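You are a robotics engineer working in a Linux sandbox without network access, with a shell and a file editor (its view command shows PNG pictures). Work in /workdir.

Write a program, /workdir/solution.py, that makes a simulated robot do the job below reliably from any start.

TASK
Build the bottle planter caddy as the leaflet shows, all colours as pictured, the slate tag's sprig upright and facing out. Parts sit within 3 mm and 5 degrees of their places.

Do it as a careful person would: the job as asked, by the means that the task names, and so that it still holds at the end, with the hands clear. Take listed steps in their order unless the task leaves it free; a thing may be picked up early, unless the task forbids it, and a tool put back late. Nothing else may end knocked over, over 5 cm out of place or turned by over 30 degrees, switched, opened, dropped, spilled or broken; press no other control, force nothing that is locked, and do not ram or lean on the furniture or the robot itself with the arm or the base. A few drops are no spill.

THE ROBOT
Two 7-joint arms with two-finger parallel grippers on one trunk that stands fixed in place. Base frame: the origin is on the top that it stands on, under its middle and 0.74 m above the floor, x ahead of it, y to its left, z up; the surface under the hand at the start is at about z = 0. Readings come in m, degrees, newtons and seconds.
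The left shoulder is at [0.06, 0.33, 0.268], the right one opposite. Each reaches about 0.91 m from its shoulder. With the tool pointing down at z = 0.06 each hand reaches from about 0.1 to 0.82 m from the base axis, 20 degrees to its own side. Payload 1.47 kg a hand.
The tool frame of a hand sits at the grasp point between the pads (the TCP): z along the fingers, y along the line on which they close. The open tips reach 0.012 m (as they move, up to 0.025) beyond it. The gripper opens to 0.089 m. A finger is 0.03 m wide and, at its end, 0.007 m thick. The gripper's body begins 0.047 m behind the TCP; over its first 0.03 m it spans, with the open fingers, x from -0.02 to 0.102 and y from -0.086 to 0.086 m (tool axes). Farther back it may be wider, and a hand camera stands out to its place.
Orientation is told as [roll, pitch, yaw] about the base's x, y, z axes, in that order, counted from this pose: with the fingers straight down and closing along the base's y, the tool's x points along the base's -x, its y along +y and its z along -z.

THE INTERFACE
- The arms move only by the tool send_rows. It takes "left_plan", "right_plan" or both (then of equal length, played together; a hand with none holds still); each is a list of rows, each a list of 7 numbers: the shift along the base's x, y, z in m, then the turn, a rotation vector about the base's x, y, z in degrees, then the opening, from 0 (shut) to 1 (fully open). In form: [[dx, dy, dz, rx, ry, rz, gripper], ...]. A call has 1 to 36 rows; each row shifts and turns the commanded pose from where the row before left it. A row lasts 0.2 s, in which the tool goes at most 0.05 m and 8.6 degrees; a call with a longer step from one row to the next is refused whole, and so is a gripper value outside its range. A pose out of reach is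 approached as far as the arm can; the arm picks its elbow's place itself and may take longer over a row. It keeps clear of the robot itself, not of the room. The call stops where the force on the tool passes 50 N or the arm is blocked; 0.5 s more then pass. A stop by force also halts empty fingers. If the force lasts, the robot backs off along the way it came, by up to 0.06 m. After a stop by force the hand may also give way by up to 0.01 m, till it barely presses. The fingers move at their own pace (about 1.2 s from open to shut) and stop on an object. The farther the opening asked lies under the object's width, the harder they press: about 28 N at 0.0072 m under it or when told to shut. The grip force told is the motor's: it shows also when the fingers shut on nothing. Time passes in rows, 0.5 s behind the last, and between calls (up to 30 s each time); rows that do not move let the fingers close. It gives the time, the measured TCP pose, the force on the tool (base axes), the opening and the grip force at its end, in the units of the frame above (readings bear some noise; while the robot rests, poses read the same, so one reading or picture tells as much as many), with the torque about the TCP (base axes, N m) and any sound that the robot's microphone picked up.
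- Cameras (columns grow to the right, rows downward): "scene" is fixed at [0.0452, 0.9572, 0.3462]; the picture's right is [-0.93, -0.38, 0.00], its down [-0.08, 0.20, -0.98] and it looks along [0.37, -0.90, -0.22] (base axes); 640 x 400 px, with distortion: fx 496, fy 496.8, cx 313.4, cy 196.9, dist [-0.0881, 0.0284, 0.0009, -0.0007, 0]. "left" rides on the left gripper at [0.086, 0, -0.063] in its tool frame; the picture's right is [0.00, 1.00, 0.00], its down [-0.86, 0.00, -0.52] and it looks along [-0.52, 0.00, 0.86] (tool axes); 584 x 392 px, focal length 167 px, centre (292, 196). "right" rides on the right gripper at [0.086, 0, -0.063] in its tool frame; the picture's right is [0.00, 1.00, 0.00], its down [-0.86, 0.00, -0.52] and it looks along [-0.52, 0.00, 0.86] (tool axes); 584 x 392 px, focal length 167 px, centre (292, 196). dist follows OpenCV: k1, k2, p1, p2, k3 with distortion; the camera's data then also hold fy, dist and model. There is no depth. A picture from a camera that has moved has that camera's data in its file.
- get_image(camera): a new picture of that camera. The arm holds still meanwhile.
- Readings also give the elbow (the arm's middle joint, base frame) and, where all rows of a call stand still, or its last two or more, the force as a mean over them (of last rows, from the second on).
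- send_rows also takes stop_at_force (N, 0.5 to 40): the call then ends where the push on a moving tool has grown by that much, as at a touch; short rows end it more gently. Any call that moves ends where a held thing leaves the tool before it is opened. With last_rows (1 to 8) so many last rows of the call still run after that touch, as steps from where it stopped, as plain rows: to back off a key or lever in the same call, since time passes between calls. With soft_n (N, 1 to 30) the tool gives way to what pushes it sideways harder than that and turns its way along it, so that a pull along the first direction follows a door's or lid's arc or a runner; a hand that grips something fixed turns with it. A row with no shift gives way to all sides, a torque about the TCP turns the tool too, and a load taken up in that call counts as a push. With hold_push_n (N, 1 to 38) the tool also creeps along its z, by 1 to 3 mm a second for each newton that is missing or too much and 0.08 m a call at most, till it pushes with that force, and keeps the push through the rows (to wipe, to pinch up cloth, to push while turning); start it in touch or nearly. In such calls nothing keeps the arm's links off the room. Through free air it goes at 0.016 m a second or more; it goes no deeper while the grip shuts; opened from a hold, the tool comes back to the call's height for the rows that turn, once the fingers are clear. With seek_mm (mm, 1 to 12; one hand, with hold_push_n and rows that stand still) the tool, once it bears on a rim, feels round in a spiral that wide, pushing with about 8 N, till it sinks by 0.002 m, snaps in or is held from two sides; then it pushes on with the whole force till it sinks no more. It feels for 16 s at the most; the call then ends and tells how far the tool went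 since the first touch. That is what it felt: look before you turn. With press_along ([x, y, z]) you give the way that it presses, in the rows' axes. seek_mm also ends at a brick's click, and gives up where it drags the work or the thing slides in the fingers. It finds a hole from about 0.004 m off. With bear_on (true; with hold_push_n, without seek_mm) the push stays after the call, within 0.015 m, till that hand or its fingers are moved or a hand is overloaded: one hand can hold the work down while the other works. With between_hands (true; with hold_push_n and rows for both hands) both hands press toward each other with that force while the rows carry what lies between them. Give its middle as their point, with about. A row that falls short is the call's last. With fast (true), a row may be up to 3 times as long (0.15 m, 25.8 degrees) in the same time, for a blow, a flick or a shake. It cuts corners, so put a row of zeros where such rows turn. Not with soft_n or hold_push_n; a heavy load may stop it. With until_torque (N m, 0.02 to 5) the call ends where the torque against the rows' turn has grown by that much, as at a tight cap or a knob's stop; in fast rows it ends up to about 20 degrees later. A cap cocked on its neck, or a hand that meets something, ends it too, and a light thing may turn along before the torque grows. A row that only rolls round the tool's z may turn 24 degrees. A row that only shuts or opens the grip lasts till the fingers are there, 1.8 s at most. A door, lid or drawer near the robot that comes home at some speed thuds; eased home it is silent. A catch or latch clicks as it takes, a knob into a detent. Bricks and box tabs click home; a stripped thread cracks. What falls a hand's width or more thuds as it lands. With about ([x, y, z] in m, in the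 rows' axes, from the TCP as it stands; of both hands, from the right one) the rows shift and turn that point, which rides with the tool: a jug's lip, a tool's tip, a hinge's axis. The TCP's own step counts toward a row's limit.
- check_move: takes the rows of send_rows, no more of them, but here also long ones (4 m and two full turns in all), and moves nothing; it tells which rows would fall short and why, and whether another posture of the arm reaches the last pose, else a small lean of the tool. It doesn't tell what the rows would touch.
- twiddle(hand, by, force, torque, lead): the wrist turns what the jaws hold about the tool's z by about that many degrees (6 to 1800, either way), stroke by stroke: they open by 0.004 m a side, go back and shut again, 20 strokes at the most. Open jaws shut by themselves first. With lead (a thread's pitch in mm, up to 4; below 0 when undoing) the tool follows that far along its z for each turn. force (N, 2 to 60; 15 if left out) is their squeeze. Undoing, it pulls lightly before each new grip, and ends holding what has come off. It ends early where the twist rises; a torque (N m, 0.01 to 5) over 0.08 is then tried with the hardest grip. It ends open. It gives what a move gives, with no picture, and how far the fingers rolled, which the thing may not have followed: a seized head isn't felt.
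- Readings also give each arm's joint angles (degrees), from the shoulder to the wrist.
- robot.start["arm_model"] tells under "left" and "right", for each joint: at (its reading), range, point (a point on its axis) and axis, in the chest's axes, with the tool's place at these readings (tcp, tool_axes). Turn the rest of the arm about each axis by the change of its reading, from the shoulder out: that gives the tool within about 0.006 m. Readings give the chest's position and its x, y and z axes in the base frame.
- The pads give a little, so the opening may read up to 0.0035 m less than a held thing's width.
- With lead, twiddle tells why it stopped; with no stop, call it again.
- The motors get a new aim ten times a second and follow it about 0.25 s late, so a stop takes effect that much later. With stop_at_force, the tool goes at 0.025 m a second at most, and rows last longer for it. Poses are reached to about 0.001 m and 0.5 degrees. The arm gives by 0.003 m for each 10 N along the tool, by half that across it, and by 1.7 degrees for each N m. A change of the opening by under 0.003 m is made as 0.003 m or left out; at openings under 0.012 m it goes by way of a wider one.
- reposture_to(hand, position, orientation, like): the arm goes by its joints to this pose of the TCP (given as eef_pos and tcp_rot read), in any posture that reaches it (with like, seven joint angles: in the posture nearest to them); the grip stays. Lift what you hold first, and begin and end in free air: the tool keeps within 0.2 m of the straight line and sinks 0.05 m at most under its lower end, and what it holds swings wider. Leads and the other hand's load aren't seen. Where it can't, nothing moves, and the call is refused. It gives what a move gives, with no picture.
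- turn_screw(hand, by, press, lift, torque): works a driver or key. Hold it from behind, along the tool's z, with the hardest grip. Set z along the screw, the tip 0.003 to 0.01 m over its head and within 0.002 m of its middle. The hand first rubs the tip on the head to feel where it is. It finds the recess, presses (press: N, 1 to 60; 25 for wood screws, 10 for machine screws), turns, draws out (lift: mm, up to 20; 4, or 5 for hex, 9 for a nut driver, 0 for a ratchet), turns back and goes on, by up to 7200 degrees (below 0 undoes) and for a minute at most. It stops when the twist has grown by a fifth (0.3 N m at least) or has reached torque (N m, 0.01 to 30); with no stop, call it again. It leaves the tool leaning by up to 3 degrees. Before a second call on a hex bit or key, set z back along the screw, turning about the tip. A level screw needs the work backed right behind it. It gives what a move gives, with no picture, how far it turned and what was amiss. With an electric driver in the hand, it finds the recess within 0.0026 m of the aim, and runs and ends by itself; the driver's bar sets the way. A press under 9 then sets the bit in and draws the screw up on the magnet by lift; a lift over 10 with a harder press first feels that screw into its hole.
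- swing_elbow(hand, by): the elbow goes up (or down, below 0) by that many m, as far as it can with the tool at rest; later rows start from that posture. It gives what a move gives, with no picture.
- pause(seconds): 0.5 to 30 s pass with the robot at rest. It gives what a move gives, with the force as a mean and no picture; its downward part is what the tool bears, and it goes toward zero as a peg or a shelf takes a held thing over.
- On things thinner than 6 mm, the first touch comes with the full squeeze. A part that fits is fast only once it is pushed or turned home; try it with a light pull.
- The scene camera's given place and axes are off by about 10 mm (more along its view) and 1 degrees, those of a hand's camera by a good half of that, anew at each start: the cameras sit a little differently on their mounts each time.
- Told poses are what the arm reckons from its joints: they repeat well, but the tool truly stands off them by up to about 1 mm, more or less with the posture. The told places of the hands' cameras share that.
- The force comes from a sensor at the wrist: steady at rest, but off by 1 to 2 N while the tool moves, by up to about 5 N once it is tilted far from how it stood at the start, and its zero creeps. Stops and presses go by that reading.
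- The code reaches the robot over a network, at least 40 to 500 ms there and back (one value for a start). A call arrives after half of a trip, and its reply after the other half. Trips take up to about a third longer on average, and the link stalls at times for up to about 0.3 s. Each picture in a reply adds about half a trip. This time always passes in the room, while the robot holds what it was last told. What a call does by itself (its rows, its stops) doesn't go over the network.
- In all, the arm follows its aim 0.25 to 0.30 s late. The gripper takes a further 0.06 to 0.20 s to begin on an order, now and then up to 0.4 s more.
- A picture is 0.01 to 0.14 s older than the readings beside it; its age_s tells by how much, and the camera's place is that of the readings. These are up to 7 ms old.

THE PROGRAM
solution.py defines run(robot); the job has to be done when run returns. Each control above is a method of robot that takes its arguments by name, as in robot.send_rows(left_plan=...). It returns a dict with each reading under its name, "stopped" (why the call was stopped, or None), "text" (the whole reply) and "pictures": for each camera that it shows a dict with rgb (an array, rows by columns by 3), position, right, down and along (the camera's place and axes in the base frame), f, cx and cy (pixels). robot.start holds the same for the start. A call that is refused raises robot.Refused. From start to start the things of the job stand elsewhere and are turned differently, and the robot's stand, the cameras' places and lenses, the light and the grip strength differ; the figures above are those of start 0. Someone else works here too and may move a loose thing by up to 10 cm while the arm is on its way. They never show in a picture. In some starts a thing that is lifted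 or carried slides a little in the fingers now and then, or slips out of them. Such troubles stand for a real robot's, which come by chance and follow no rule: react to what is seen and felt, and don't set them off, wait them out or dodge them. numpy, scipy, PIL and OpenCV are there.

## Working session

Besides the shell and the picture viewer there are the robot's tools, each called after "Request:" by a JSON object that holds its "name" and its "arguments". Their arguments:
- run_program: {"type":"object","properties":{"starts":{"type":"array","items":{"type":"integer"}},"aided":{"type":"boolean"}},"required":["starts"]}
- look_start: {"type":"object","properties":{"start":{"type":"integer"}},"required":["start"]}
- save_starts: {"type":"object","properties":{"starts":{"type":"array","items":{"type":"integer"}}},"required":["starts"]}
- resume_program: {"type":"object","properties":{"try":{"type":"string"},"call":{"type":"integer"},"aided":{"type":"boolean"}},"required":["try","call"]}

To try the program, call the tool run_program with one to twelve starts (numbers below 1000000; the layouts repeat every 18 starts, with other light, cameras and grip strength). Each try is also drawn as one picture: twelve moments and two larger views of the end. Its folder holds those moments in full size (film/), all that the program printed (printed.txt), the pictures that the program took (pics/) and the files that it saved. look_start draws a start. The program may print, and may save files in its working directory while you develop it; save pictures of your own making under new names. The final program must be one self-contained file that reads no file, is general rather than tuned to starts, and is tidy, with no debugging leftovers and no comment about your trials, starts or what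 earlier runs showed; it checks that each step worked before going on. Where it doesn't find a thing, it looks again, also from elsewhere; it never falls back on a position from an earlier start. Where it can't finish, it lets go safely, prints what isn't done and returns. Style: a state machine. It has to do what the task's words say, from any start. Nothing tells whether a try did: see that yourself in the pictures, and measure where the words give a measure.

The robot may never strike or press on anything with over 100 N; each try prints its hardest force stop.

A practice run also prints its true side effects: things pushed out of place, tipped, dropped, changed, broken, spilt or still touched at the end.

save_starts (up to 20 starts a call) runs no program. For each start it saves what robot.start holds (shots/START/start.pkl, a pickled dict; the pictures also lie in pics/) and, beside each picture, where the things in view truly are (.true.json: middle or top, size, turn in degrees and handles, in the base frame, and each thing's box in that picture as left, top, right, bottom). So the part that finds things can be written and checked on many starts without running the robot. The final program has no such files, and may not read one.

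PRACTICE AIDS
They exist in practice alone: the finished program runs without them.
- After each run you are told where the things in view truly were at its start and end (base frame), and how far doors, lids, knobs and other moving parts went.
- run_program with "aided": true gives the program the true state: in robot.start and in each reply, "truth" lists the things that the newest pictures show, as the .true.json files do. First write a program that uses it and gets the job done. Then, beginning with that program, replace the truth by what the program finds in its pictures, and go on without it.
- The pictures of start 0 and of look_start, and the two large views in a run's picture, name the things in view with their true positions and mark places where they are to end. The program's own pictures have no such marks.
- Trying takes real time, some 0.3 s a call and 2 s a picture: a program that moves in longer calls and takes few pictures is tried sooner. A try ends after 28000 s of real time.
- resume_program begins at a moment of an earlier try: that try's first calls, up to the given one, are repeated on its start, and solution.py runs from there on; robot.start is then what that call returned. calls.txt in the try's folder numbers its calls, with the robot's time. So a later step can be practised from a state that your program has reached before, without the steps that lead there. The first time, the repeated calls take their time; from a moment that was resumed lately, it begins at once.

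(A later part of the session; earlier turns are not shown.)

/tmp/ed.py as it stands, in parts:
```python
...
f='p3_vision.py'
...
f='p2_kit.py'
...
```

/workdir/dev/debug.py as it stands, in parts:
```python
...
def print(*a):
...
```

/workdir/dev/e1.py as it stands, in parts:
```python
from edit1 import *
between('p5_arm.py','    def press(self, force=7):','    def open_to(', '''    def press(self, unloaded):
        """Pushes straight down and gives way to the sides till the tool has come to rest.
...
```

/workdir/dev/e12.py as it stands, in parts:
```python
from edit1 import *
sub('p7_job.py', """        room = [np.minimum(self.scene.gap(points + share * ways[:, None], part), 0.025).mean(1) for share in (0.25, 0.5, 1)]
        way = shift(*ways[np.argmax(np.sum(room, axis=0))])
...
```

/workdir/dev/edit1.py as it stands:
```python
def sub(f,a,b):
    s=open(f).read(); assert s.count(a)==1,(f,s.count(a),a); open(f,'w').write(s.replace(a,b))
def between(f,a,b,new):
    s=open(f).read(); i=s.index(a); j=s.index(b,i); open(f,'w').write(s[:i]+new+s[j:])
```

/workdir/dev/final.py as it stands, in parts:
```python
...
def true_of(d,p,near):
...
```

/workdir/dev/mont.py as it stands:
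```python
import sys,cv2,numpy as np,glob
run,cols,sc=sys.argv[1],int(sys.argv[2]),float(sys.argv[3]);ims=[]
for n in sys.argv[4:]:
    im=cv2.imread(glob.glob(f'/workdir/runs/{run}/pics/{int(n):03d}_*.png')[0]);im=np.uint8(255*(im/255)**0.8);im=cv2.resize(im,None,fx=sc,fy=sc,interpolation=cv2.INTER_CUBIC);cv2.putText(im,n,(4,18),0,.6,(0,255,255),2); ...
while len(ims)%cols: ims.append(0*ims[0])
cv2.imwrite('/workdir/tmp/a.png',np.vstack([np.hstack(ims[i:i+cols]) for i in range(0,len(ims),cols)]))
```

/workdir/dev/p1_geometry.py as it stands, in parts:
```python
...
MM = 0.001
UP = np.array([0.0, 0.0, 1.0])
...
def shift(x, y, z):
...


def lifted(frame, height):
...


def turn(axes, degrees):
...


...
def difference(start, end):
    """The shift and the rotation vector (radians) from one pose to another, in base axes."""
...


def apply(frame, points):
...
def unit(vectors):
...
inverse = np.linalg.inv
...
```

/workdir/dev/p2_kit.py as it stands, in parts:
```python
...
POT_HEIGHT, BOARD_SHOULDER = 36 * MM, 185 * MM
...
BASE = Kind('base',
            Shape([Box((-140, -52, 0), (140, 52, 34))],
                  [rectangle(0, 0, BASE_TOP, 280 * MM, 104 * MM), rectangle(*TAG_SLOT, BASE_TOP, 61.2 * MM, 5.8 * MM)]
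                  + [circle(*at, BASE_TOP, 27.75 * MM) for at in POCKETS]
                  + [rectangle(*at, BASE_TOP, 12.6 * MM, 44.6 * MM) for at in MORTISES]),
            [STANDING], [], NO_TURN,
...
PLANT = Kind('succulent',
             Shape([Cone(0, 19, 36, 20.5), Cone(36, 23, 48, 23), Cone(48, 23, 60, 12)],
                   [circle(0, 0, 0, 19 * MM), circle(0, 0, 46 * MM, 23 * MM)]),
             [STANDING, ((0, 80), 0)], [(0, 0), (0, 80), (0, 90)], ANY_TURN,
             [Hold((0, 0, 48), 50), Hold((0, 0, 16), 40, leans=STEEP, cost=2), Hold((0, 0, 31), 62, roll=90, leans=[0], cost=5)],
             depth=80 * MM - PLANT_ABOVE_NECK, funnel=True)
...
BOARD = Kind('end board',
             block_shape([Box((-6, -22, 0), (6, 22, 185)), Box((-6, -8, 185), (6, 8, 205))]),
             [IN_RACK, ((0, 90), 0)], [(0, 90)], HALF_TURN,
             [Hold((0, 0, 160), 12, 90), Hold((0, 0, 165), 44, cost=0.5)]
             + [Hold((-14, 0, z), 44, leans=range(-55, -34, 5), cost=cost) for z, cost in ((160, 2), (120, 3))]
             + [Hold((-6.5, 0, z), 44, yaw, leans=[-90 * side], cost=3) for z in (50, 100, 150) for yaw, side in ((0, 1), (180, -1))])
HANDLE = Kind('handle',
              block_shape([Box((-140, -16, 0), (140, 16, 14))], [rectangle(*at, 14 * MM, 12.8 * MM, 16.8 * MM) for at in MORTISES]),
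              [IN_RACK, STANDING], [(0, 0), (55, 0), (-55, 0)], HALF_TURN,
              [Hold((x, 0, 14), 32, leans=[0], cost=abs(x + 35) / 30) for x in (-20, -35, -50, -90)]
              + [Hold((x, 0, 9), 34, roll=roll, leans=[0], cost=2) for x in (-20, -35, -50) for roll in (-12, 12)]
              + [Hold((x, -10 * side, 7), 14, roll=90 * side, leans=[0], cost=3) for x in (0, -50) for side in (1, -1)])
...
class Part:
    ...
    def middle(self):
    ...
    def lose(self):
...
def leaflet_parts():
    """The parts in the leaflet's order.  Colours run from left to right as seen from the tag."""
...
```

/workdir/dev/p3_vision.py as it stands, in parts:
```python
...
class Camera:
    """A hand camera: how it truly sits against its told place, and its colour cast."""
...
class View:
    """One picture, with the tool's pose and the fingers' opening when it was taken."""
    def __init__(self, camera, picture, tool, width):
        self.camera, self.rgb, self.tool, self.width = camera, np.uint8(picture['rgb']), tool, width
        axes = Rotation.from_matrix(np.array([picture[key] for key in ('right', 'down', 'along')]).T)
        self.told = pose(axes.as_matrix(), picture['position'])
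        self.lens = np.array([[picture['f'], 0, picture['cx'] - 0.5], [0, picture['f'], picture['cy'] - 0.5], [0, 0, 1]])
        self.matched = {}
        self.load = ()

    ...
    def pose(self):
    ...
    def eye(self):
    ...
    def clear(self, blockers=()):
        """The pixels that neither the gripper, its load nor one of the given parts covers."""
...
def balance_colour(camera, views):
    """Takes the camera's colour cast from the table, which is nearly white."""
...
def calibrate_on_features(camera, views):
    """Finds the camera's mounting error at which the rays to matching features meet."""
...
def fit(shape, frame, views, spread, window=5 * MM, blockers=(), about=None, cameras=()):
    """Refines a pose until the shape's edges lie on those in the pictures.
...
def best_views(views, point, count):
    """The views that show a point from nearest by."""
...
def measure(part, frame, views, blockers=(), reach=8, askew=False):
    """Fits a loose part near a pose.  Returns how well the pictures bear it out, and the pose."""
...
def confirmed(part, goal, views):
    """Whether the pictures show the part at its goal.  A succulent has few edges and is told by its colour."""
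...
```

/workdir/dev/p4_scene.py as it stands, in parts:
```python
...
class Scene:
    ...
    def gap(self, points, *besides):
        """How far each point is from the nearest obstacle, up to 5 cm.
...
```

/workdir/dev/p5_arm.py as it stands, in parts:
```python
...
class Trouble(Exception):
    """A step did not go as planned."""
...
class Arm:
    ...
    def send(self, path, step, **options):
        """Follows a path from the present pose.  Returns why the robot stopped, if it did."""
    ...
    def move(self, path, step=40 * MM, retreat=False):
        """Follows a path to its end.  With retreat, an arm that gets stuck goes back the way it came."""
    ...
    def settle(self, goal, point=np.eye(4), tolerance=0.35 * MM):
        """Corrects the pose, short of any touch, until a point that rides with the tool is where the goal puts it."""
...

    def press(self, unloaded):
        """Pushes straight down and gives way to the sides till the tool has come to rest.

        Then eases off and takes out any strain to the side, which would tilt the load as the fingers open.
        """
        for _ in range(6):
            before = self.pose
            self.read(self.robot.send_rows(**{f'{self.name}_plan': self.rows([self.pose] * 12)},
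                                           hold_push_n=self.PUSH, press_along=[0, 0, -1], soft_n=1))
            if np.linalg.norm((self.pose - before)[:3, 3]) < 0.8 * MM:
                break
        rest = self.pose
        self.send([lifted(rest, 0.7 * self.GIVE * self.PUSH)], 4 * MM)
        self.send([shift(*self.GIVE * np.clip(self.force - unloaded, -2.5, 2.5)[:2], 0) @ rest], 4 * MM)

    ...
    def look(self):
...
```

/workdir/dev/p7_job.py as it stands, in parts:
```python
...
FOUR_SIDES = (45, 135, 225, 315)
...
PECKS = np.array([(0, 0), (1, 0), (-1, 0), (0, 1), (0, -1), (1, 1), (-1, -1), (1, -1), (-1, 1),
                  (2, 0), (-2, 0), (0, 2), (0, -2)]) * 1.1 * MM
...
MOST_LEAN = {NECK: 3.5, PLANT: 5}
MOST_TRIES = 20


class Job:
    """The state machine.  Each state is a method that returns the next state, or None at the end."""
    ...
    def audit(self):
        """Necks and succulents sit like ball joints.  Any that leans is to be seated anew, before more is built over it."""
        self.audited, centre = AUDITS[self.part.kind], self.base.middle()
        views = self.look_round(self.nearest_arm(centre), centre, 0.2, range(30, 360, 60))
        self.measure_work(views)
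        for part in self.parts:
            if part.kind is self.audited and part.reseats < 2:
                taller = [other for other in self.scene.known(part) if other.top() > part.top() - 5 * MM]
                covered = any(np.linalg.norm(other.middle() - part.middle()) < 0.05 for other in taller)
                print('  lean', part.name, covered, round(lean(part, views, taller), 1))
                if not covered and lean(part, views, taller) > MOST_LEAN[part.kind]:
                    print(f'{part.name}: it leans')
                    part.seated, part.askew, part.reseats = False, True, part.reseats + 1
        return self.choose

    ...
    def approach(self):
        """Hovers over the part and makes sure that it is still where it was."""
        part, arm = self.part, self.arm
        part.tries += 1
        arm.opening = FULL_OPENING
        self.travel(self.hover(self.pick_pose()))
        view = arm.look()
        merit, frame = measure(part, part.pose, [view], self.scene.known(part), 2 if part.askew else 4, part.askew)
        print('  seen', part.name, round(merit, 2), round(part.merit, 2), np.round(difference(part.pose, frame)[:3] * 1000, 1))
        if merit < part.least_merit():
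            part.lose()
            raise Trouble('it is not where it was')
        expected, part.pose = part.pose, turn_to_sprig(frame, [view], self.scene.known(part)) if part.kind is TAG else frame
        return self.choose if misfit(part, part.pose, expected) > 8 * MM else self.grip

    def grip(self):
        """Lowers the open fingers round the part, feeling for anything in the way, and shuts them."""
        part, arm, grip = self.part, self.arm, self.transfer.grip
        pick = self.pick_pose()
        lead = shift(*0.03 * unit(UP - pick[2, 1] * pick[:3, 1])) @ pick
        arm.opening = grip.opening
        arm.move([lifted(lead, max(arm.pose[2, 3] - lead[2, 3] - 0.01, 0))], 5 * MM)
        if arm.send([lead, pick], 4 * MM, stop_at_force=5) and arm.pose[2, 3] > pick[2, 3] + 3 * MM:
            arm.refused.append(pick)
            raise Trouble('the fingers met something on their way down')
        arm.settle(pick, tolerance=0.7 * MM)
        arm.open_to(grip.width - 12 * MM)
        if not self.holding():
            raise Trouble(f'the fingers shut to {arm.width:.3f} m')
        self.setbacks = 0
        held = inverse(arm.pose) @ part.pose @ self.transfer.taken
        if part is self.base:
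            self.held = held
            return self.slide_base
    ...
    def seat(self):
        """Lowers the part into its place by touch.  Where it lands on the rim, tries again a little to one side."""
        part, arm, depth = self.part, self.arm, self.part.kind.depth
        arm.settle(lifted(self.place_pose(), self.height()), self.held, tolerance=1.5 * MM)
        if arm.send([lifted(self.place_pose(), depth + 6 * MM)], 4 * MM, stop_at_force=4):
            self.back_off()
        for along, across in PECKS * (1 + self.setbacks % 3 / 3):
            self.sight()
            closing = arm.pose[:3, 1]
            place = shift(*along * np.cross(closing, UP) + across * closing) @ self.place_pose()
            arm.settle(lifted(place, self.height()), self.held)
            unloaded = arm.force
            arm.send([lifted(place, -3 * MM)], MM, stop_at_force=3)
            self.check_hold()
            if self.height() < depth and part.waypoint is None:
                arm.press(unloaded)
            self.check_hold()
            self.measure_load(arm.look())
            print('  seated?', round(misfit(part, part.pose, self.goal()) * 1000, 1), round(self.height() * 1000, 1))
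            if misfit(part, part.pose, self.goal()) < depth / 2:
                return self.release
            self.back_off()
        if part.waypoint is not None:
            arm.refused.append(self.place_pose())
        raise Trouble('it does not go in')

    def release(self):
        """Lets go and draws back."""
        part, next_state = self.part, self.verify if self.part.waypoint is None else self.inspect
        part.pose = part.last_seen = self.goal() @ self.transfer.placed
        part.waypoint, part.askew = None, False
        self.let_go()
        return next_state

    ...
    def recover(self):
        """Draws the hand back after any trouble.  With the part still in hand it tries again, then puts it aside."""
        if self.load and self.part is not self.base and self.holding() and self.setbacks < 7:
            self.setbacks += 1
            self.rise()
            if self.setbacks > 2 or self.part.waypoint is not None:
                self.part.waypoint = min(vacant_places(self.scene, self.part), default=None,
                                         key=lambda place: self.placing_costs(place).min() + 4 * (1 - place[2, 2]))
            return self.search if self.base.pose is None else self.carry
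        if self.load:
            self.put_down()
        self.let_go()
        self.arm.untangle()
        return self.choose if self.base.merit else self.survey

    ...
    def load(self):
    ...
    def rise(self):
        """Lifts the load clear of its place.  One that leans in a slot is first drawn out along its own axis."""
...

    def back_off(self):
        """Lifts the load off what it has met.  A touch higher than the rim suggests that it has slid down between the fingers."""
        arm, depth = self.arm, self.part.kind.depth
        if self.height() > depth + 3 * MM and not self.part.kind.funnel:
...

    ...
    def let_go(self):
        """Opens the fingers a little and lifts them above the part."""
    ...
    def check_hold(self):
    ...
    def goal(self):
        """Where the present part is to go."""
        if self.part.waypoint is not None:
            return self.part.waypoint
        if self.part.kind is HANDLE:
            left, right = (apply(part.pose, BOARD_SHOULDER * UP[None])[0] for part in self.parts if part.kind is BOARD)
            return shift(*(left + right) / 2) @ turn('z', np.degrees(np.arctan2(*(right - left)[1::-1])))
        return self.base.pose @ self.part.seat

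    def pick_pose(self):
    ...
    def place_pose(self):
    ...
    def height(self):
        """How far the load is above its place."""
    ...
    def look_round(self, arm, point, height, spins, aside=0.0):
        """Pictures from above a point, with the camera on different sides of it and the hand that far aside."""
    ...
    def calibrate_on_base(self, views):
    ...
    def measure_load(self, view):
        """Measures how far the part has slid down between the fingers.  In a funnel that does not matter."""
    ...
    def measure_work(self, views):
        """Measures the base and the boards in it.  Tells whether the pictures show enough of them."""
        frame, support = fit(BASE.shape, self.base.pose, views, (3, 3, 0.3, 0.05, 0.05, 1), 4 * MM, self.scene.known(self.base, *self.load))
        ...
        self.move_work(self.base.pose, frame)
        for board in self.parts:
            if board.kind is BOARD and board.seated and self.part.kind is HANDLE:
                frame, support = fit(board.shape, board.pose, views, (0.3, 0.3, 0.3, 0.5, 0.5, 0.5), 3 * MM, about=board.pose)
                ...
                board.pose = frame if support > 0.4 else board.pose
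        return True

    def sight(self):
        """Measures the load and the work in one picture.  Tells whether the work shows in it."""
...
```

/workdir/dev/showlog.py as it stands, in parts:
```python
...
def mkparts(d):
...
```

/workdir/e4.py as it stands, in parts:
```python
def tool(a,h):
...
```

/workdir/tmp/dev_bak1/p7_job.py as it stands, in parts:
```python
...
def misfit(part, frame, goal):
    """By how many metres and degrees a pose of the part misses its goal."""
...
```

```bash
cd /workdir/dev; cat > t59.py <<'E'
from final import *
from multiprocessing import Pool
def one(f):
    L=pickle.load(open(f,'rb'));V=[d for d in L['views'] if d['part']==13 and d['state']=='seat']
    if len(V)<2 or not V[0]['truth']: return None
    d=V[1];P=mkparts(d);B=P[0].pose;out=f.split('/')[-2]+' n%d'%len(V)
    for k in (11,12):
        top=apply(inverse(B)@P[k].pose,np.array([[0,0,.185]]))[0]-apply(P[k].seat,np.array([[0,0,.185]]))[0]
        tl=[true_of(v,P[k],P[k].middle()) for v in L['views'] if v['part']==13 and v['state'] in('carry','approach')]
        out+=' | lean%s tilt %s'%(top[:2]*1e3,[x['tilt'] for x in tl if x][-1:])
    H=V[0]['tool']@V[0]['held'];g=inverse(V[0]['tool'])@H
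    first=next(v for v in L['views'] if v['part']==13 and v['state']=='carry')
    out+=' slide%s'%(difference(first['held'],d['held'])*([1e3]*3+[57.3]*3))
    return out
if __name__=='__main__':
    fs=[f for f in sorted(glob.glob('/workdir/runs/0[234]*/log.pkl')) if f.split('/')[-2]>='025']
    with Pool(4) as p:
        for r in p.imap(one,fs):
            if r: print(r)
E
timeout 300 python3 t59.py; for r in 029_start21 032_start58 034_start73; do echo $r; awk '/\[carry\] handle/{s=1} /\[release\] handle/{s=0} s' ../runs/$r/log.txt | grep -v "check every\|view" | sed 's/ j\[[^]]*\]//; s/^ *//' | cut -c1-130 | grep -v "^#.* n1 " | head -32; done
```

```text
025_start46 n2 | lean[ 0. -0.] tilt [0] | lean[ 0. -0.] tilt [0] slide[ 0.5  0.5  1.1 -0.2 -0.1 -0. ]
025_start47 n2 | lean[-0. -0.] tilt [0] | lean[-0. -0.] tilt [0] slide[ 0.   0.4 -0.1 -0.   0.  -0.2]
025_start48 n2 | lean[-0. -0.] tilt [0] | lean[0. 0.] tilt [0] slide[-0.4 -0.8  0.5  0.1 -0.2  0. ]
025_start49 n2 | lean[0. 0.] tilt [0] | lean[0. 0.] tilt [0] slide[ 0.3  0.2 -0.7 -0.   0.4 -0.1]
025_start50 n2 | lean[-0. -0.] tilt [0] | lean[-0. -0.] tilt [0] slide[ 0.1 -0.2  1.8  0.   0.6  0.1]
025_start51 n2 | lean[ 0. -0.] tilt [0] | lean[ 0. -0.] tilt [0] slide[ 0.1 -0.1 -0.2  0.  -0.1  0.1]
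027_start52 n2 | lean[0. 0.] tilt [0] | lean[-0.  0.] tilt [0] slide[ 0.2 -0.1  2.   0.  -1.  -0.2]
027_start56 n2 | lean[-0.5  0.2] tilt [0] | lean[0.7 0.2] tilt [0] slide[-0.  -0.1  0.8 -0.  -0.1  0.2]
027_start57 n2 | lean[-0.5  0.3] tilt [0] | lean[ 1.  -0.7] tilt [0] slide[ 0.4  0.1  3.9 -0.   1.7 -0.3]
029_start21 n4 | lean[ 0. -0.] tilt [0] | lean[ 0. -0.] tilt [0] slide[ 1.4 -0.2  6.6  0.   1.3  0.1]
032_start58 n6 | lean[0. 0.] tilt [0] | lean[-0. -0.] tilt [0] slide[ 0.9 -0.2  5.7  0.1  1.6 -0.4]
032_start59 n2 | lean[ 0. -0.] tilt [0] | lean[-1.4  0.3] tilt [0] slide[-0.3 -0.1  0.5 -0.  -0.  -0. ]
032_start60 n2 | lean[0. 0.] tilt [0] | lean[ 0. -0.] tilt [0] slide[-0.6 -0.1  0.2  0.   0.5 -0. ]
032_start61 n2 | lean[0. 0.] tilt [0] | lean[ 0. -0.] tilt [0] slide[ 0.   0.2  0.4 -0.  -0.  -0. ]
032_start63 n2 | lean[-0. -0.] tilt [0] | lean[-0. -0.] tilt [0] slide[ 0.2 -0.2 -0.9  0.   0.4  0.1]
034_start71 n2 | lean[-0. -0.] tilt [0] | lean[0. 0.] tilt [0] slide[ 0.4  0.2  1.2 -0.1 -0.5  0.1]
034_start72 n2 | lean[0. 0.] tilt [0] | lean[0. 0.] tilt [0] slide[-0.1  0.4 -0.4 -0.  -0.  -0.1]
034_start73 n10 | lean[-0. -0.] tilt [0] | lean[ 0. -0.] tilt [0] slide[ 0.2 -0.  -0.6  0.  -0.6 -0.1]
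034_start74 n2 | lean[-0.  0.] tilt [0] | lean[ 0. -0.] tilt [0] slide[ 0.2  0.1  0.2 -0.  -0.2 -0.1]
034_start75 n2 | lean[ 0. -0.] tilt [0] | lean[0. 0.] tilt [0] slide[-0.   0.2 -0.7 -0.1  0.4  0. ]
035_start77 n2 | lean[-0. -0.] tilt [0] | lean[-0. -0.] tilt [0] slide[ 0.6 -0.1  2.3  0.   2.   0.1]
035_start78 n2 | lean[ 0. -0.] tilt [0] | lean[ 0. -0.] tilt [0] slide[-0.3  0.1 -0.6 -0.   0.2  0.1]
035_start79 n2 | lean[-0.3  0.5] tilt [0] | lean[0.5 0.5] tilt [0] slide[-0.6 -0.5 -0.2  0.1  0.  -0. ]
035_start80 n2 | lean[ 0. -0.] tilt [0] | lean[ 0. -0.] tilt [0] slide[-0.1  0.1 -0.8  0.   0.1  0.1]
036_start79 n2 | lean[-0.  0.] tilt [0] | lean[0. 0.] tilt [0] slide[-0.1 -0.2 -0.4  0.1 -0.  -0.3]
037_start84 n2 | lean[-0.  0.] tilt [0] | lean[-0.  0.] tilt [0] slide[-0.1 -0.3  0.8  0.1 -0.  -0. ]
037_start86 n2 | lean[ 0. -0.] tilt [0] | lean[ 0. -0.] tilt [0] slide[ 1.4 -0.2  7.3 -0.   1.5  0.4]
038_start83 n2 | lean[-0. -0.] tilt [0] | lean[ 0. -0.] tilt [0] slide[ 0.1  0.4  2.8 -0.1  1.9  0. ]
039_start82 n2 | lean[-0.  0.] tilt [0] | lean[-0. -0.] tilt [0] slide[-0.1 -0.3  0.4  0.  -0.5 -0. ]
040_start87 n2 | lean[-0.2 -0.4] tilt [0] | lean[ 0.7 -0.7] tilt [0] slide[ 0.3 -0.   1.2 -0.  -0.9  0.2]
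040_start88 n2 | lean[-2.  -0.7] tilt [0] | lean[-0.3 -0.3] tilt [0] slide[ 0.6  0.  -0.1 -0.   0.5  0. ]
040_start91 n2 | lean[-0.6 -0.4] tilt [0] | lean[0.4 0.2] tilt [0] slide[ 0.1  0.   0.7 -0.  -0.4  0. ]
040_start98 n2 | lean[ 0. -0.] tilt [0] | lean[ 0. -0.] tilt [0] slide[ 0.3 -0.2 -0.   0.1 -0.3  0. ]
041_start89 n2 | lean[-0.7  0.6] tilt [0] | lean[ 0.7 -0.2] tilt [0] slide[ 0.2  0.1  0.4 -0.   0.1  0.1]
029_start21
[carry] handle t1504 real1076
#485 t1508 r n6 d[  0.   -0.  153.3] r[ 0.  0. -0.] g20 -> p[411.6  26.8 284.5] w32.0 F[ 0.1 -0.6 -2.1] 
#486 t1510 r n5 d[-136.5  -28.3    0. ] r[ 0.4  0.4 -4.8] g20 -> p[274.6  -0.7 283.9] w32.0 F[ 0.2 -0.6 -1.5] 
held handle [34 49 55 66 45 40 23 21 34] 3 [ 1.  -0.2  7.   0.   1.1  0.1]
base nan [0. 0. 0. 0. 0. 0.]
#491 t1516 r n3 d[-60.2  -1.    0.1] r[-0.4  0.2  0.1] g20 -> p[215.1  -3.6 283.6] w32.0 F[ 0.2 -0.3 -1.6] 
#492 reposture_to r -> p[215.   -3.8 283.2] 
held handle [41 59 58 71 53 27 16 14 71] 8 [ 1.2 -0.2  6.5  0.   1.2  0.2]
base nan [0. 0. 0. 0. 0. 0.]
#495 t1520 r n3 d[60.1  2.3  0. ] r[ 0.2 -0.3  0.2] g20 -> p[275.7  -1.1 283.5] w32.0 F[ 0.1 -0.2 -1.7] 
[seat] handle t1521 real1092
held handle [36 51 60 67 51 30 20 15 68] 8 [ 1.4 -0.2  6.6  0.   1.3  0.1]
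base nan [0. 0. 0. 0. 0. 0.]
#500 t1530 r n30 d[ -0.1  -0.3 -29.2] r[ 0.3 -0.2 -0.1] g20 F3 -> p[275.2  -0.7 241.3] w32.0 F[ 0.3 -0.6 -0.8] stopped in row 23 (
#501 t1534 r n12 d[0. 0. 0.] r[0. 0. 0.] g20 press -> p[275.4  -1.  240.3] w32.0 F[-0.1 -1.2  5. ] 
#502 t1537 r n12 d[0. 0. 0.] r[0. 0. 0.] g20 press -> p[274.7  -0.6 239.5] w32.0 F[ 0.5 -1.4  6.1] 
#503 t1540 r n12 d[0. 0. 0.] r[0. 0. 0.] g20 press -> p[274.7  -1.  239.5] w32.0 F[ 0.6 -1.5  5.4] 
held handle [53 47 47 42 37 20 15 13 52] 0 [-0.6 -0.4  2.4  0.1 -1.4 -0.1]
seated? 17.9 6.7
#506 t1545 r n7 d[ 0.   0.  18.3] r[-0.  0. -0.] g20 -> p[274.   -2.4 256.2] w32.0 F[ 0.  -0.3 -1.9] 
held handle [44 48 46 50 45 26 25 25 64] 8 [-0.5 -0.8  2.6  0.2 -1.1 -0.2]
base nan [0. 0. 0. 0. 0. 0.]
#509 t1550 r n27 d[ -0.2   0.1 -26.6] r[-0.   0.1  0.2] g20 F3 -> p[274.6   0.1 249.9] w32.0 F[ 0.  -0.4 -1.7] stopped in row 9 (r
#510 t1553 r n12 d[0. 0. 0.] r[0. 0. 0.] g20 press -> p[275.1   1.4 244.5] w32.0 F[-0.7 -0.3  7.4] 
#511 t1557 r n12 d[0. 0. 0.] r[0. 0. 0.] g20 press -> p[275.    1.1 231.6] w32.0 F[ 0.8 -0.6  6.5] 
#512 t1560 r n12 d[0. 0. 0.] r[0. 0. 0.] g20 press -> p[275.2   0.7 231.5] w32.0 F[ 0.5 -0.7  5.2] 
held handle [50 40 40 31 23 20 18 16 55] 8 [-1.  -1.   0.9  0.2 -1.6 -0.2]
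seated? 2.6 0.3
032_start58
[carry] handle t1004 real1272
#649 t1007 l n6 d[  0.    0.  152.8] r[-0. -0. -0.] g20 -> p[425.2 400.4 280.9] w32.0 F[ 0.1  0.4 -0.5] 
#650 t1010 l n8 d[-209.5   99.3   -0. ] r[-0.3  0.1 44.5] g20 -> p[215.1 500.3 280.7] w32.0 F[ 0.3  0.8 -0.5] 
held handle [74 57 47 47 20 15 12 13 74] 0 [-0.3  0.5 -0.4 -0.1  0.2 -0.1]
base nan [0. 0. 0. 0. 0. 0.]
#655 t1014 l n3 d[-34.1 -49.4   0.1] r[-0.2  0.1  0.1] g20 -> p[183.  449.9 280.7] w32.0 F[ 0.5  0.5 -1. ] 
held handle [39 53 49 36 42 24 16 15 40] 1 [ 0.7 -0.1  4.3  0.   1.1 -0.5]
base nan [0. 0. 0. 0. 0. 0.]
#658 t1016 l n2 d[32.7 49.8  0. ] r[ 0.  -0.4 -0.4] g20 -> p[215.5 499.7 280.7] w32.0 F[ 0.2  0.2 -0.6] 
[seat] handle t1017 real1284
#661 t1019 l n2 d[-0.9  0.6 -5.5] r[ 0.2  0.  -0.1] g20 F4 -> p[214.9 500.1 255.6] w32.0 F[ 0.1  0.4 -0.8] 
held handle [28 44 56 53 38 25 20 15 54] 2 [ 0.9 -0.2  5.7  0.1  1.6 -0.4]
base nan [0. 0. 0. 0. 0. 0.]
#665 t1027 l n29 d[ -0.2   0.2 -28.4] r[ 0.1 -0.2 -0.1] g20 F3 -> p[215.5 499.4 236.6] w32.0 F[0.4 0.5 0.4] stopped in row 22 (lef
#666 t1030 l n12 d[0. 0. 0.] r[0. 0. 0.] g20 press -> p[216.2 500.4 236.1] w32.0 F[ 0.2 -0.1  3.7] 
#667 t1033 l n12 d[0. 0. 0.] r[0. 0. 0.] g20 press -> p[216.3 500.3 235.7] w32.0 F[ 0.5 -0.7  5.1] 
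held handle [51 39 52 34 23 22 20 17 48] 2 [-0.  -0.1  1.6  0.  -1.9  0.1]
seated? 18.6 7.4
#671 t1038 l n7 d[ 0.   0.  18.6] r[0. 0. 0.] g20 -> p[216.7 500.5 255.2] w32.0 F[ 0.5  0.1 -0.9] 
held handle [53 44 53 26 22 20 16 14 56] 8 [-0.3 -0.2  1.6  0.  -1.9  0.1]
base nan [0. 0. 0. 0. 0. 0.]
#676 t1044 l n30 d[ -0.2   0.1 -29.9] r[0.  0.1 0.2] g20 F3 -> p[213.8 500.8 246.5] w32.0 F[0.3 0.3 0.2] stopped in row 12 (left h
#677 t1047 l n12 d[0. 0. 0.] r[0. 0. 0.] g20 press -> p[214.2 500.8 246.5] w32.0 F[0.3 0.2 4.5] 
held handle [54 48 44 23 22 17 15 18 50] 0 [-0.6 -0.1  0.9  0.  -1.3  0. ]
seated? 22.0 20.0
#681 t1052 l n3 d[0. 0. 6.] r[ 0. -0.  0.] g20 -> p[213.9 500.7 252.9] w32.0 F[ 0.4  0.3 -0.8] 
held handle [58 49 45 23 20 17 25 17 56] 0 [-1.  -0.1  0.8  0.  -1.3 -0. ]
base nan [0. 0. 0. 0. 0. 0.]
#687 t1062 l n29 d[  0.4  -0.4 -28.8] r[ 0.  -0.1 -0.3] g20 F3 -> p[216.9 499.  228.9] w32.0 F[ 0.2  0.4 -1. ] stopped in row 27 (
#688 t1065 l n12 d[0. 0. 0.] r[0. 0. 0.] g20 press -> p[217.2 499.7 227.5] w32.0 F[-0.7 -0.8  5.6] 
#689 t1068 l n12 d[0. 0. 0.] r[0. 0. 0.] g20 press -> p[217.2 499.2 227.4] w32.0 F[0.1 0.6 5.2] 
held handle [63 54 44 30 27 26 10 11 63] 0 [-0.7  0.3  0.3 -0.1 -1.1  0. ]
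034_start73
[carry] handle t1147 real1028
#893 t1150 r n6 d[  0.    0.  154.1] r[0. 0. 0.] g20 -> p[411.3   7.1 282.9] w32.0 F[ 0.3  0.  -1. ] 
#894 t1151 r n5 d[-115.    52.3    0.4] r[0.6 0.4 1.4] g20 -> p[296.3  60.1 283.6] w32.0 F[ 0.4  0.1 -1.2] 
held handle [76 77 76 28 31 20 17 14 76] 1 [ 0.5  0.2  0.7 -0.  -0.4 -0.1]
base nan [0. 0. 0. 0. 0. 0.]
#899 t1154 r n3 d[-59.8   1.6  -0.8] r[ 0.  -0.1  0. ] g20 -> p[236.6  61.  282.9] w32.0 F[ 0.6  0.  -1.1] 
held handle [66 76 59 30 31 24 12 16 82] 8 [ 0.4  0.3 -0.7 -0.  -0.6 -0.1]
base nan [0. 0. 0. 0. 0. 0.]
#902 t1156 r n2 d[59.7 -1.6  0. ] r[0.1 0.  0. ] g20 -> p[297.2  59.2 282.7] w32.0 F[ 0.4 -0.1 -1.2] 
[seat] handle t1156 real1037
#904 t1158 r n3 d[  0.3  -0.8 -10.3] r[ 0.2 -0.2 -0.1] g20 F4 -> p[295.8  58.5 254. ] w32.0 F[ 0.4  0.  -1. ] 
held handle [73 77 74 52 31 23 13 13 78] 8 [ 0.2 -0.  -0.6  0.  -0.6 -0.1]
base nan [0. 0. 0. 0. 0. 0.]
#908 t1163 r n30 d[  0.    0.1 -30. ] r[-0.1  0.2 -0.2] g20 F3 -> p[296.5  59.2 245.2] w32.0 F[ 0.1 -0.1 -0.3] stopped in row 13 (
#909 t1166 r n12 d[0. 0. 0.] r[0. 0. 0.] g20 press -> p[296.2  59.3 241.7] w32.0 F[ 0.1 -0.3  4.3] 
#910 t1169 r n12 d[0. 0. 0.] r[0. 0. 0.] g20 press -> p[296.2  59.3 241.6] w32.0 F[ 0.1 -0.3  3.9] 
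held handle [66 67 70 38 27 18 14 12 80] 8 [ 0.8 -0.   0.6  0.   0.3 -0.1]
seated? 18.6 13.0
#914 t1172 r n5 d[ 0.  0. 13.] r[-0.  0.  0.] g20 -> p[296.2  58.8 253.7] w32.0 F[ 0.5 -0.1 -1.3] 
held handle [72 86 84 36 28 23 15 15 78] 1 [ 0.  -0.1  0.6  0.   0.7 -0. ]
base nan [0. 0. 0. 0. 0. 0.]
#917 t1176 r n29 d[  0.2  -0.1 -28.8] r[-0.3  0.1 -0. ] g20 F3 -> p[296.4  58.5 247.2] w32.0 F[ 0.2 -0.1  0.5] stopped in row 10 (
#918 t1179 r n12 d[0. 0. 0.] r[0. 0. 0.] g20 press -> p[296.8  58.9 247.1] w32.0 F[-0.2 -0.2  5.1] 
held handle [73 77 69 52 41 29 19 10 77] 1 [ 0.8 -0.3  0.4  0.1  0.  -0. ]
seated? 20.9 18.5
#922 t1182 r n3 d[0.  0.  7.5] r[-0.  0.  0.] g20 -> p[296.2  58.8 254.2] w32.0 F[ 0.4 -0.3 -1.1] 
held handle [73 77 67 43 36 20 16 12 79] 8 [ 0.6 -0.2  0.4  0.1 -0.2 -0.1]
base nan [0. 0. 0. 0. 0. 0.]
#925 t1186 r n28 d[  0.5  -0.1 -27.7] r[ 0.1  0.3 -0.1] g20 F3 -> p[296.7  59.7 247.4] w32.0 F[ 0.3 -0.1  0.8] stopped in row 10 (
#926 t1189 r n12 d[0. 0. 0.] r[0. 0. 0.] g20 press -> p[296.5  60.3 247.1] w32.0 F[ 0.8 -0.3  3.4] 
held handle [79 73 54 59 48 42 21 16 82] 8 [ 0.2 -0.5 -0.2  0.1 -0.4 -0.1]
seated? 21.6 19.1
```

```bash
cd /workdir/dev; sed -n '/^def relocate/,/^def [a-z_]*(.*:$/p' p3_vision.py; cat > t60.py <<'E'
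from final import *
import json
def view(cam,run,n,w):
    f=glob.glob(f'/workdir/runs/{run}/pics/{n:03d}_*.json')[0];j=json.load(open(f));j['rgb']=cv2.imread(f.replace('.json','.png'))[...,::-1].copy()
    r,d,a=(np.array(j[k]) for k in('right','down','along'));x=-0.856*d-0.517*a;z=-0.517*d+0.856*a
    return View(cam,j,pose(np.array([x,r,z]).T,np.array(j['position'])-0.086*x+0.063*z),w)
run='043_start100';cam=Camera()
N=sorted(int(f.split('/')[-1].split('_')[0]) for f in glob.glob(f'/workdir/runs/{run}/pics/*_right.json'))
S=[view(cam,run,n,.089) for n in N[1:14]];balance_colour(cam,S);calibrate_on_features(cam,S)
P=leaflet_parts();B=shift(.236,.0875,0)@turn('z',7.3)
B=fit(BASE.shape,B,best_views(S,B[:3,3],8),(2,2,.2,.05,.05,1),cameras=[cam])[0];print(difference(np.eye(4),cam.error)*([1e3]*3+[57.3]*3))
P[0].pose=B;P[0].seated=True;P[0].merit=measure(P[0],B,best_views(S,B[:3,3],6))[0];print('merit',P[0].merit)
for p in P[1:13]: p.pose=B@p.seat;p.seated=True
H=P[13]
def withload(ns):
    V=[view(cam,run,n,.032) for n in ns]
    for v in V:
        best=max((fit(H.shape,v.tool@shift(-.04,0,z)@turn('y',180+a),[v],(3,.4,3,.3,4,.3),3*MM,about=v.tool) for z in(.028,.036) for a in(-10,-5,0,5,10)),key=lambda t:np.nan_to_num(t[1]))
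        H.pose=best[0];v.load=[copy.copy(H)]
    return V
for ns in([1018,1023,1027],[1212,1215,1221],[1226,1229,1234,1237,1241,1246],[1249,1254,1257,1260,1265,1268]):
    V=withload(ns);fr,s=fit(BASE.shape,B,V,(3,3,.3,.05,.05,1),4*MM,P[1:13])
    print(ns,'support',round(s,2),difference(B,fr)[:2]*1e3,'merit blockers',round(measure(P[0],B,V,P[1:13])[0],2),'none',round(measure(P[0],B,V,[])[0],2),[int(confirmed(p,p.pose,V)) for p in P[1:13]])
    for d in(.01,.02,.05): print('   wrong by',d,[round(fit(BASE.shape,B@shift(*e*d,0),V,(3,3,.3,.05,.05,1),4*MM,P[1:13])[1],2) for e in np.array([(1,0),(0,1),(.7,.7)])])
E
timeout 200 python3 t60.py | grep -v "^  check"; python3 mont.py 043_start100 3 0.8 1018 1023 1027 1212 1215 1221 1226 1234 1241
```

```text
def relocate(part, views, area, known):
    """Gives a part its best pose in the area, or none if none convinces, and returns the merit.  The usual ways of lying are favoured."""
    cloud = ColourCloud(views, part.colour, area, known)
    sightings = sorted([(*sighting, False) for sighting in resting_sightings(part, cloud, views, known)], key=merit_of)
    if part.kind is not BASE:
        guesses = tumbled_proposals(part, views, area, known) + [frame for _, frame, _ in sightings[-1:]]
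        guesses += [] if part.pose is None else [part.pose]
        sightings += [(0.8 * merit, frame, True) for merit, frame in tumbled_sightings(part, views, guesses, known)]
    sightings = [sighting for sighting in sightings if possible(part, sighting[1], known)]
    print('  relocate', part.name, round(part.merit, 2), [(round(float(m), 2), np.int32(apply(f, part.shape.middle[None])[0] * 1000).tolist(), round(angle_between(UP, f[:3, 2])), a) for a in (False, True) for m, f, _ in sorted([s for s in sightings if s[2] == a], key=merit_of)[-1:]])
    merit, part.pose, part.askew = max([(max(LEAST_MERIT, part.least_merit()), None, part.askew), *sightings], key=merit_of)
    part.merit = part.merit or merit
    return merit


def turn_to_sprig(frame, views, blockers):
[-4.   9.8  2.9 -0.   0.   0.6]
merit 0.6055143391336995
[1018, 1023, 1027] support 0.74 [ 0.1 -0.1] merit blockers 0.43 none 0.18 [1, 0, 1, 0, 0, 0, 1, 0, 1, 0, 1, 0]
   wrong by 0.01 [np.float32(0.41), np.float32(0.45), np.float32(0.27)]
   wrong by 0.02 [np.float32(0.34), np.float32(0.28), np.float32(0.14)]
   wrong by 0.05 [np.float32(0.21), np.float32(0.12), np.float32(0.09)]
[1212, 1215, 1221] support 0.27 [-0.2 -0.3] merit blockers 0.04 none 0.01 [0, 0, 0, 0, 0, 0, 1, 0, 0, 0, 1, 0]
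   wrong by 0.01 [np.float32(0.15), np.float32(0.24), np.float32(0.21)]
   wrong by 0.02 [np.float32(0.07), np.float32(0.18), np.float32(0.08)]
   wrong by 0.05 [np.float32(0.08), np.float32(0.12), np.float32(0.08)]
[1226, 1229, 1234, 1237, 1241, 1246] support 0.27 [-0.   0.6] merit blockers 0.03 none 0.02 [0, 0, 0, 0, 0, 0, 0, 0, 0, 0, 1, 0]
   wrong by 0.01 [np.float32(0.1), np.float32(0.21), np.float32(0.08)]
   wrong by 0.02 [np.float32(0.08), np.float32(0.17), np.float32(0.09)]
   wrong by 0.05 [np.float32(0.1), np.float32(0.11), np.float32(0.06)]
[1249, 1254, 1257, 1260, 1265, 1268] support 0.26 [-0.1  0.5] merit blockers 0.02 none 0.01 [0, 0, 0, 0, 0, 0, 0, 0, 0, 0, 1, 0]
   wrong by 0.01 [np.float32(0.08), np.float32(0.19), np.float32(0.07)]
   wrong by 0.02 [np.float32(0.08), np.float32(0.16), np.float32(0.08)]
   wrong by 0.05 [np.float32(0.07), np.float32(0.11), np.float32(0.06)]
```

View /workdir/tmp/a.png

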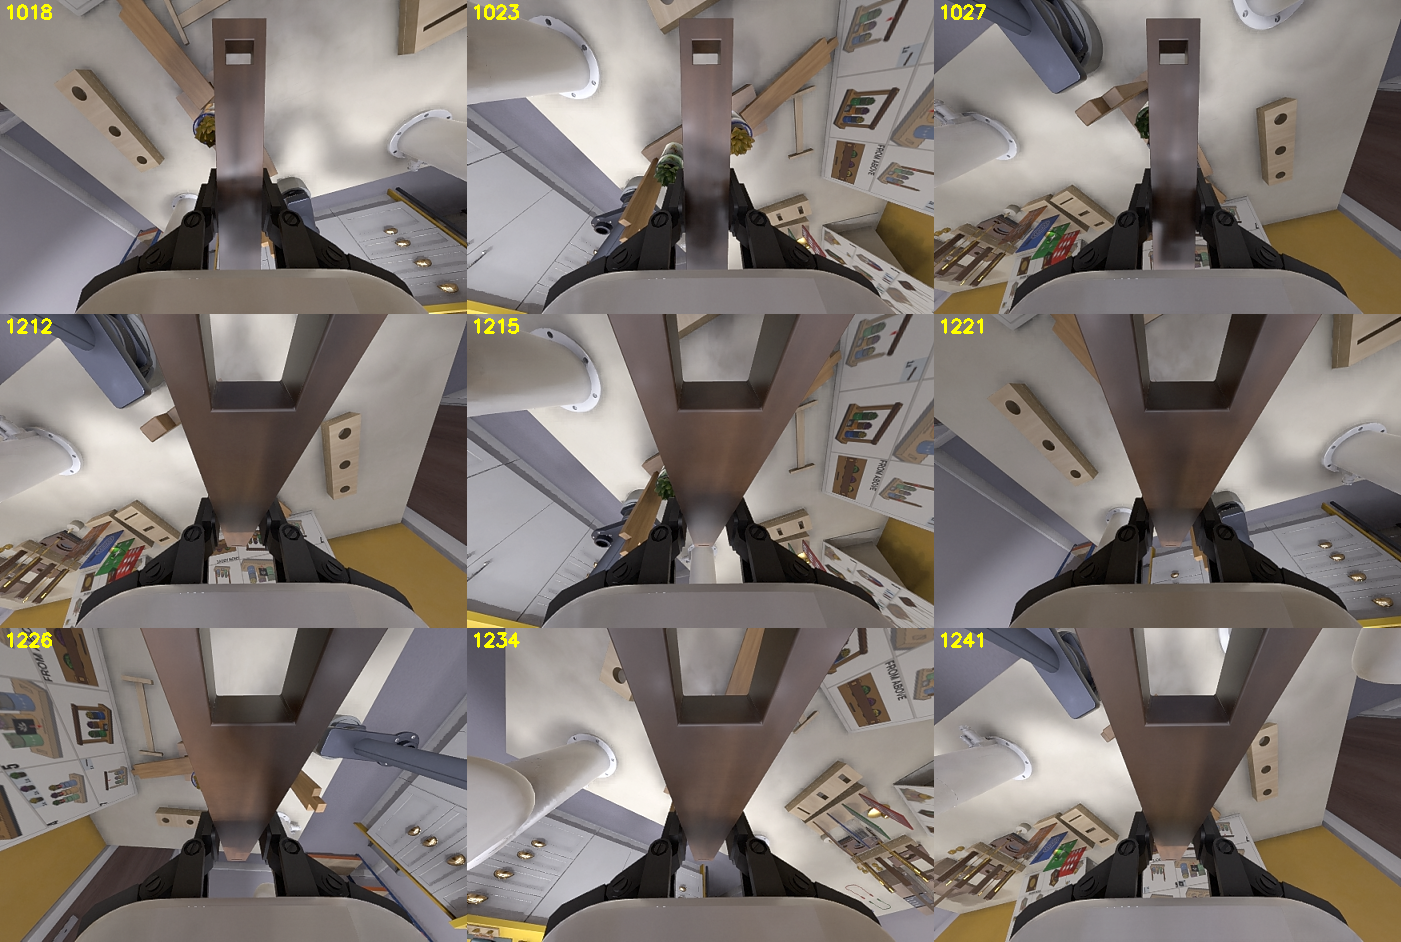

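```bash
cd /workdir/dev; mkdir -p ../tmp/dev_bak8; cp p*.py ../tmp/dev_bak8/; cat xcap.py; cat > ed.py <<'E'
from edit1 import *
f='p7_job.py'
between(f,'''        part, arm, depth = self.part, self.arm, self.part.kind.depth
        arm.settle(lifted(self.place_pose(), self.height()), self.held, tolerance''','''    def release(self):''','''        part, arm = self.part, self.arm
        arm.settle(lifted(self.place_pose(), self.height()), self.held, tolerance=1.5 * MM)
        if arm.send([lifted(self.place_pose(), part.kind.depth + 6 * MM)], 4 * MM, stop_at_force=4):
            self.back_off()
        for offset in PECKS * (1 + self.setbacks % 3 / 3):
            self.sight()
            if self.peck(self.place_pose(), *offset):
                return self.release
            if part.kind is HANDLE and part.waypoint is None:
                return self.coax
            self.back_off()
        if part.waypoint is not None:
            arm.refused.append(self.place_pose())
        raise Trouble('it does not go in')

    def coax(self):
        """Tries the handle a little to each side and hardly lifts it: one end may be on its tenon, and could draw that board out.

        If that fails, the handle is to be put aside, so that the boards can be checked.
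        """
        arm, place = self.arm, lifted(self.arm.pose, -self.height())
        for offset in PECKS[1:]:
            if self.height() < -self.part.kind.depth / 2:
                break
            arm.move([lifted(arm.pose, 8 * MM)], 2 * MM)
            if self.peck(place, *offset):
                return self.release
        self.setbacks += PATIENCE
        raise Trouble('it does not go on')

''')
sub(f,'''    def back_off(self):''','''    def peck(self, place, along, across):
        """Lowers the load toward a tool pose, or a little beside it, till it touches, and presses it.  Tells whether it has gone in."""
        part, arm, depth, closing = self.part, self.arm, self.part.kind.depth, self.arm.pose[:3, 1]
        place = shift(*along * np.cross(closing, UP) + across * closing) @ place
        arm.settle(lifted(place, arm.pose[2, 3] - place[2, 3]), self.held)
        unloaded = arm.force
        arm.send([lifted(place, -3 * MM)], MM, stop_at_force=3)
        self.check_hold()
        if self.height() < depth and part.waypoint is None:
            arm.press(unloaded, place[2, 3] - 0.75 * depth)
        self.check_hold()
        self.measure_load(arm.look())
        print('  seated?', round(misfit(part, part.pose, self.goal()) * 1000, 1), round(self.height() * 1000, 1))
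        return misfit(part, part.pose, self.goal()) < depth / 2

    def back_off(self):''')
sub(f,'''MOST_TRIES = 20
''','''MOST_TRIES = 20
PATIENCE = 2  # after more setbacks than this, a part in hand is put aside
''')
sub(f,'''if self.setbacks > 2 or self.part.waypoint''','''if self.setbacks > PATIENCE or self.part.waypoint''')
sub(f,'''        if self.part.waypoint is not None:
            return self.part.waypoint
        if self.part.kind is HANDLE:
            left, right = (apply(part.pose, BOARD_SHOULDER * UP[None])[0] for part in self.parts if part.kind is BOARD)
            return shift(*(left + right) / 2) @ turn('z', np.degrees(np.arctan2(*(right - left)[1::-1])))
        return self.base.pose @ self.part.seat
''','''        return self.base.pose @ self.part.seat if self.part.waypoint is None else self.part.waypoint
''')
between(f,'''        for board in self.parts:
            if board.kind is BOARD and board.seated and self.part.kind is HANDLE:''','''        return True

    def sight''','')
sub(f,'''"""Measures the base and the boards in it.  Tells whether the pictures show enough of them."""''','''"""Measures where the base is.  Tells whether the pictures show enough of it."""''')
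sub(f,'''        """Necks and succulents sit like ball joints.  Any that leans is to be seated anew, before more is built over it."""
''','''        """Checks the work before more is built over it.

        A board that has left its place is to be fetched again.  Necks and succulents sit like ball joints; any that leans is seated anew.
        """
''')
sub(f,'''        for part in self.parts:
            if part.kind is self.audited and part.reseats < 2:''','''        for part in self.parts:
            if part.kind is BOARD and part.seated and not confirmed(part, part.pose, views):
                print(f'{part.name}: it is not in its place')
                part.lose()
            if part.kind is self.audited and part.reseats < 2:''')
f='p5_arm.py'
sub(f,'''    def press(self, unloaded):
        """Pushes straight down and gives way to the sides till the tool has come to rest.
''','''    def press(self, unloaded, floor):
        """Pushes straight down and gives way to the sides till the tool has come to rest, or has sunk under a floor.
''')
sub(f,'''[:3, 3]) < 0.8 * MM:''','''[:3, 3]) < 0.8 * MM or self.pose[2, 3] < floor:''')
E
python3 ed.py; cat > xcoax.py <<'E'

# ---- development only: boards and handle alone; the handle is aimed wrongly several times, or one board is not in its place
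_X = {'err': np.eye(4)}
_choose_x = Job.choose
def _choose3(self):
    if 'trials' not in _X:
        k = int(round(abs(self.robot.start['left_eef_pos'][0]) * 1e4)) % 6 if MODE is None else MODE
        key = min(MODES, key=lambda xy: np.hypot(*(np.array(xy) - self.robot.start['left_eef_pos'][:2])))
        _X['fake'], _X['trials'] = MODES[key]; print('mode', key, MODES[key])
        for p in self.parts[1:11]: p.seated = True
        self.audited = PLANT
    return _choose_x(self)
Job.choose = _choose3
Job.lay_base = (lambda f: lambda self: (self.calibrate_on_base(self.look_round(self.arms[0], self.base.middle(), 0.14, FOUR_SIDES)), setattr(self.base, 'seated', True), self.choose)[-1] if QUICK else f(self))(Job.lay_base)
_place_x = Job.place_pose
def _place3(self):
    if self.part.kind is HANDLE and self.part.waypoint is None and _X['trials']:
        along, a, b = _X['trials'][0]
        return self.goal() @ shift(along * MM, (a + b) / 2 * MM, 0) @ turn('z', np.degrees((b - a) / 244)) @ self.transfer.placed @ inverse(self.held)
    return _place_x(self)
Job.place_pose = _place3
_release_x, _recover_x, _seat_x = Job.release, Job.recover, Job.seat
def _release3(self):
    if self.part.kind is HANDLE and self.part.waypoint is None and _X['trials']:
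        print('TRIAL ok', _X['trials'].pop(0))
        if _X['trials']:
            self.rise(); return self.carry
    return _release_x(self)
def _recover3(self):
    if self.part.kind is HANDLE and _X['trials'] and self.setbacks >= PATIENCE:
        print('TRIAL failed', _X['trials'].pop(0)); _X['trials'].clear()
    return _recover_x(self)
def _seat3(self):
    if _X['fake'] and self.part is self.parts[12]:
        _X['fake'] = False; goal = self.goal(); print('FAKE board')
        out = max((unit(goal[:3, 0] * a + goal[:3, 1] * b) * 0.11 for a in (0, 1) for b in (-1, 0, 1) if a or b), key=lambda o: self.scene.gap(goal[:3, 3] + o * np.array([[1], [1.5], [2]]) + 0.02 * UP, self.part).sum() - (o[0] < -0.03))
        self.arm.move([shift(*out) @ self.arm.pose]); self.arm.move([shift(*unit(out) * 0.02 - 0.03 * UP) @ self.arm.pose @ turn('x', 10) @ turn('y', 10)]); self.let_go()
        self.part.pose, self.part.seated = goal, True
        return self.choose
    return _seat_x(self)
Job.release, Job.recover, Job.seat = _release3, _recover3, _seat3
MODE, QUICK = None, False
E
python3 - <<'E'
import pickle,glob
for n in range(18):
    s=pickle.load(open(f'/workdir/shots/{n}/start.pkl','rb'));print(n,s['left_eef_pos'],end='; ')
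import os
print(sorted(os.listdir('/workdir/shots'),key=int))
E
```

```text
# ---- development only: give up after CAP seconds of real time
def _capped(name):
    f = getattr(Job, name)
    def g(self):
        if time.time() - _T0 > CAP:
            print('CAPPED'); return self.finish
        return f(self)
    setattr(Job, name, g)
for _n in ('choose', 'recover'): _capped(_n)
0 [0.3819, 0.0875, 0.3064]; 1 [0.4434, 0.1332, 0.2847]; 2 [0.4365, 0.1529, 0.2602]; 3 [0.4445, 0.1286, 0.2893]; 4 [0.0681, 0.7306, 0.3429]; 5 [0.397, 0.238, 0.3236]; 6 [0.0683, 0.7304, 0.3278]; 7 [0.3919, 0.2464, 0.319]; 8 [0.3881, 0.0537, 0.2859]; 9 [0.4025, 0.228, 0.3395]; 10 [0.3866, 0.0594, 0.3364]; 11 [0.4177, 0.1981, 0.3342]; 12 [0.4619, 0.0312, 0.3397]; 13 [0.4102, 0.3956, 0.322]; 14 [0.3805, 0.0925, 0.3296]; 15 [0.3939, 0.2424, 0.2844]; 16 [0.0675, 0.7305, 0.3277]; 17 [0.4358, 0.4387, 0.2468]; ['0', '1', '2', '3', '4', '5', '6', '7', '8', '9', '10', '11', '12', '13', '14', '15', '16', '17']
```

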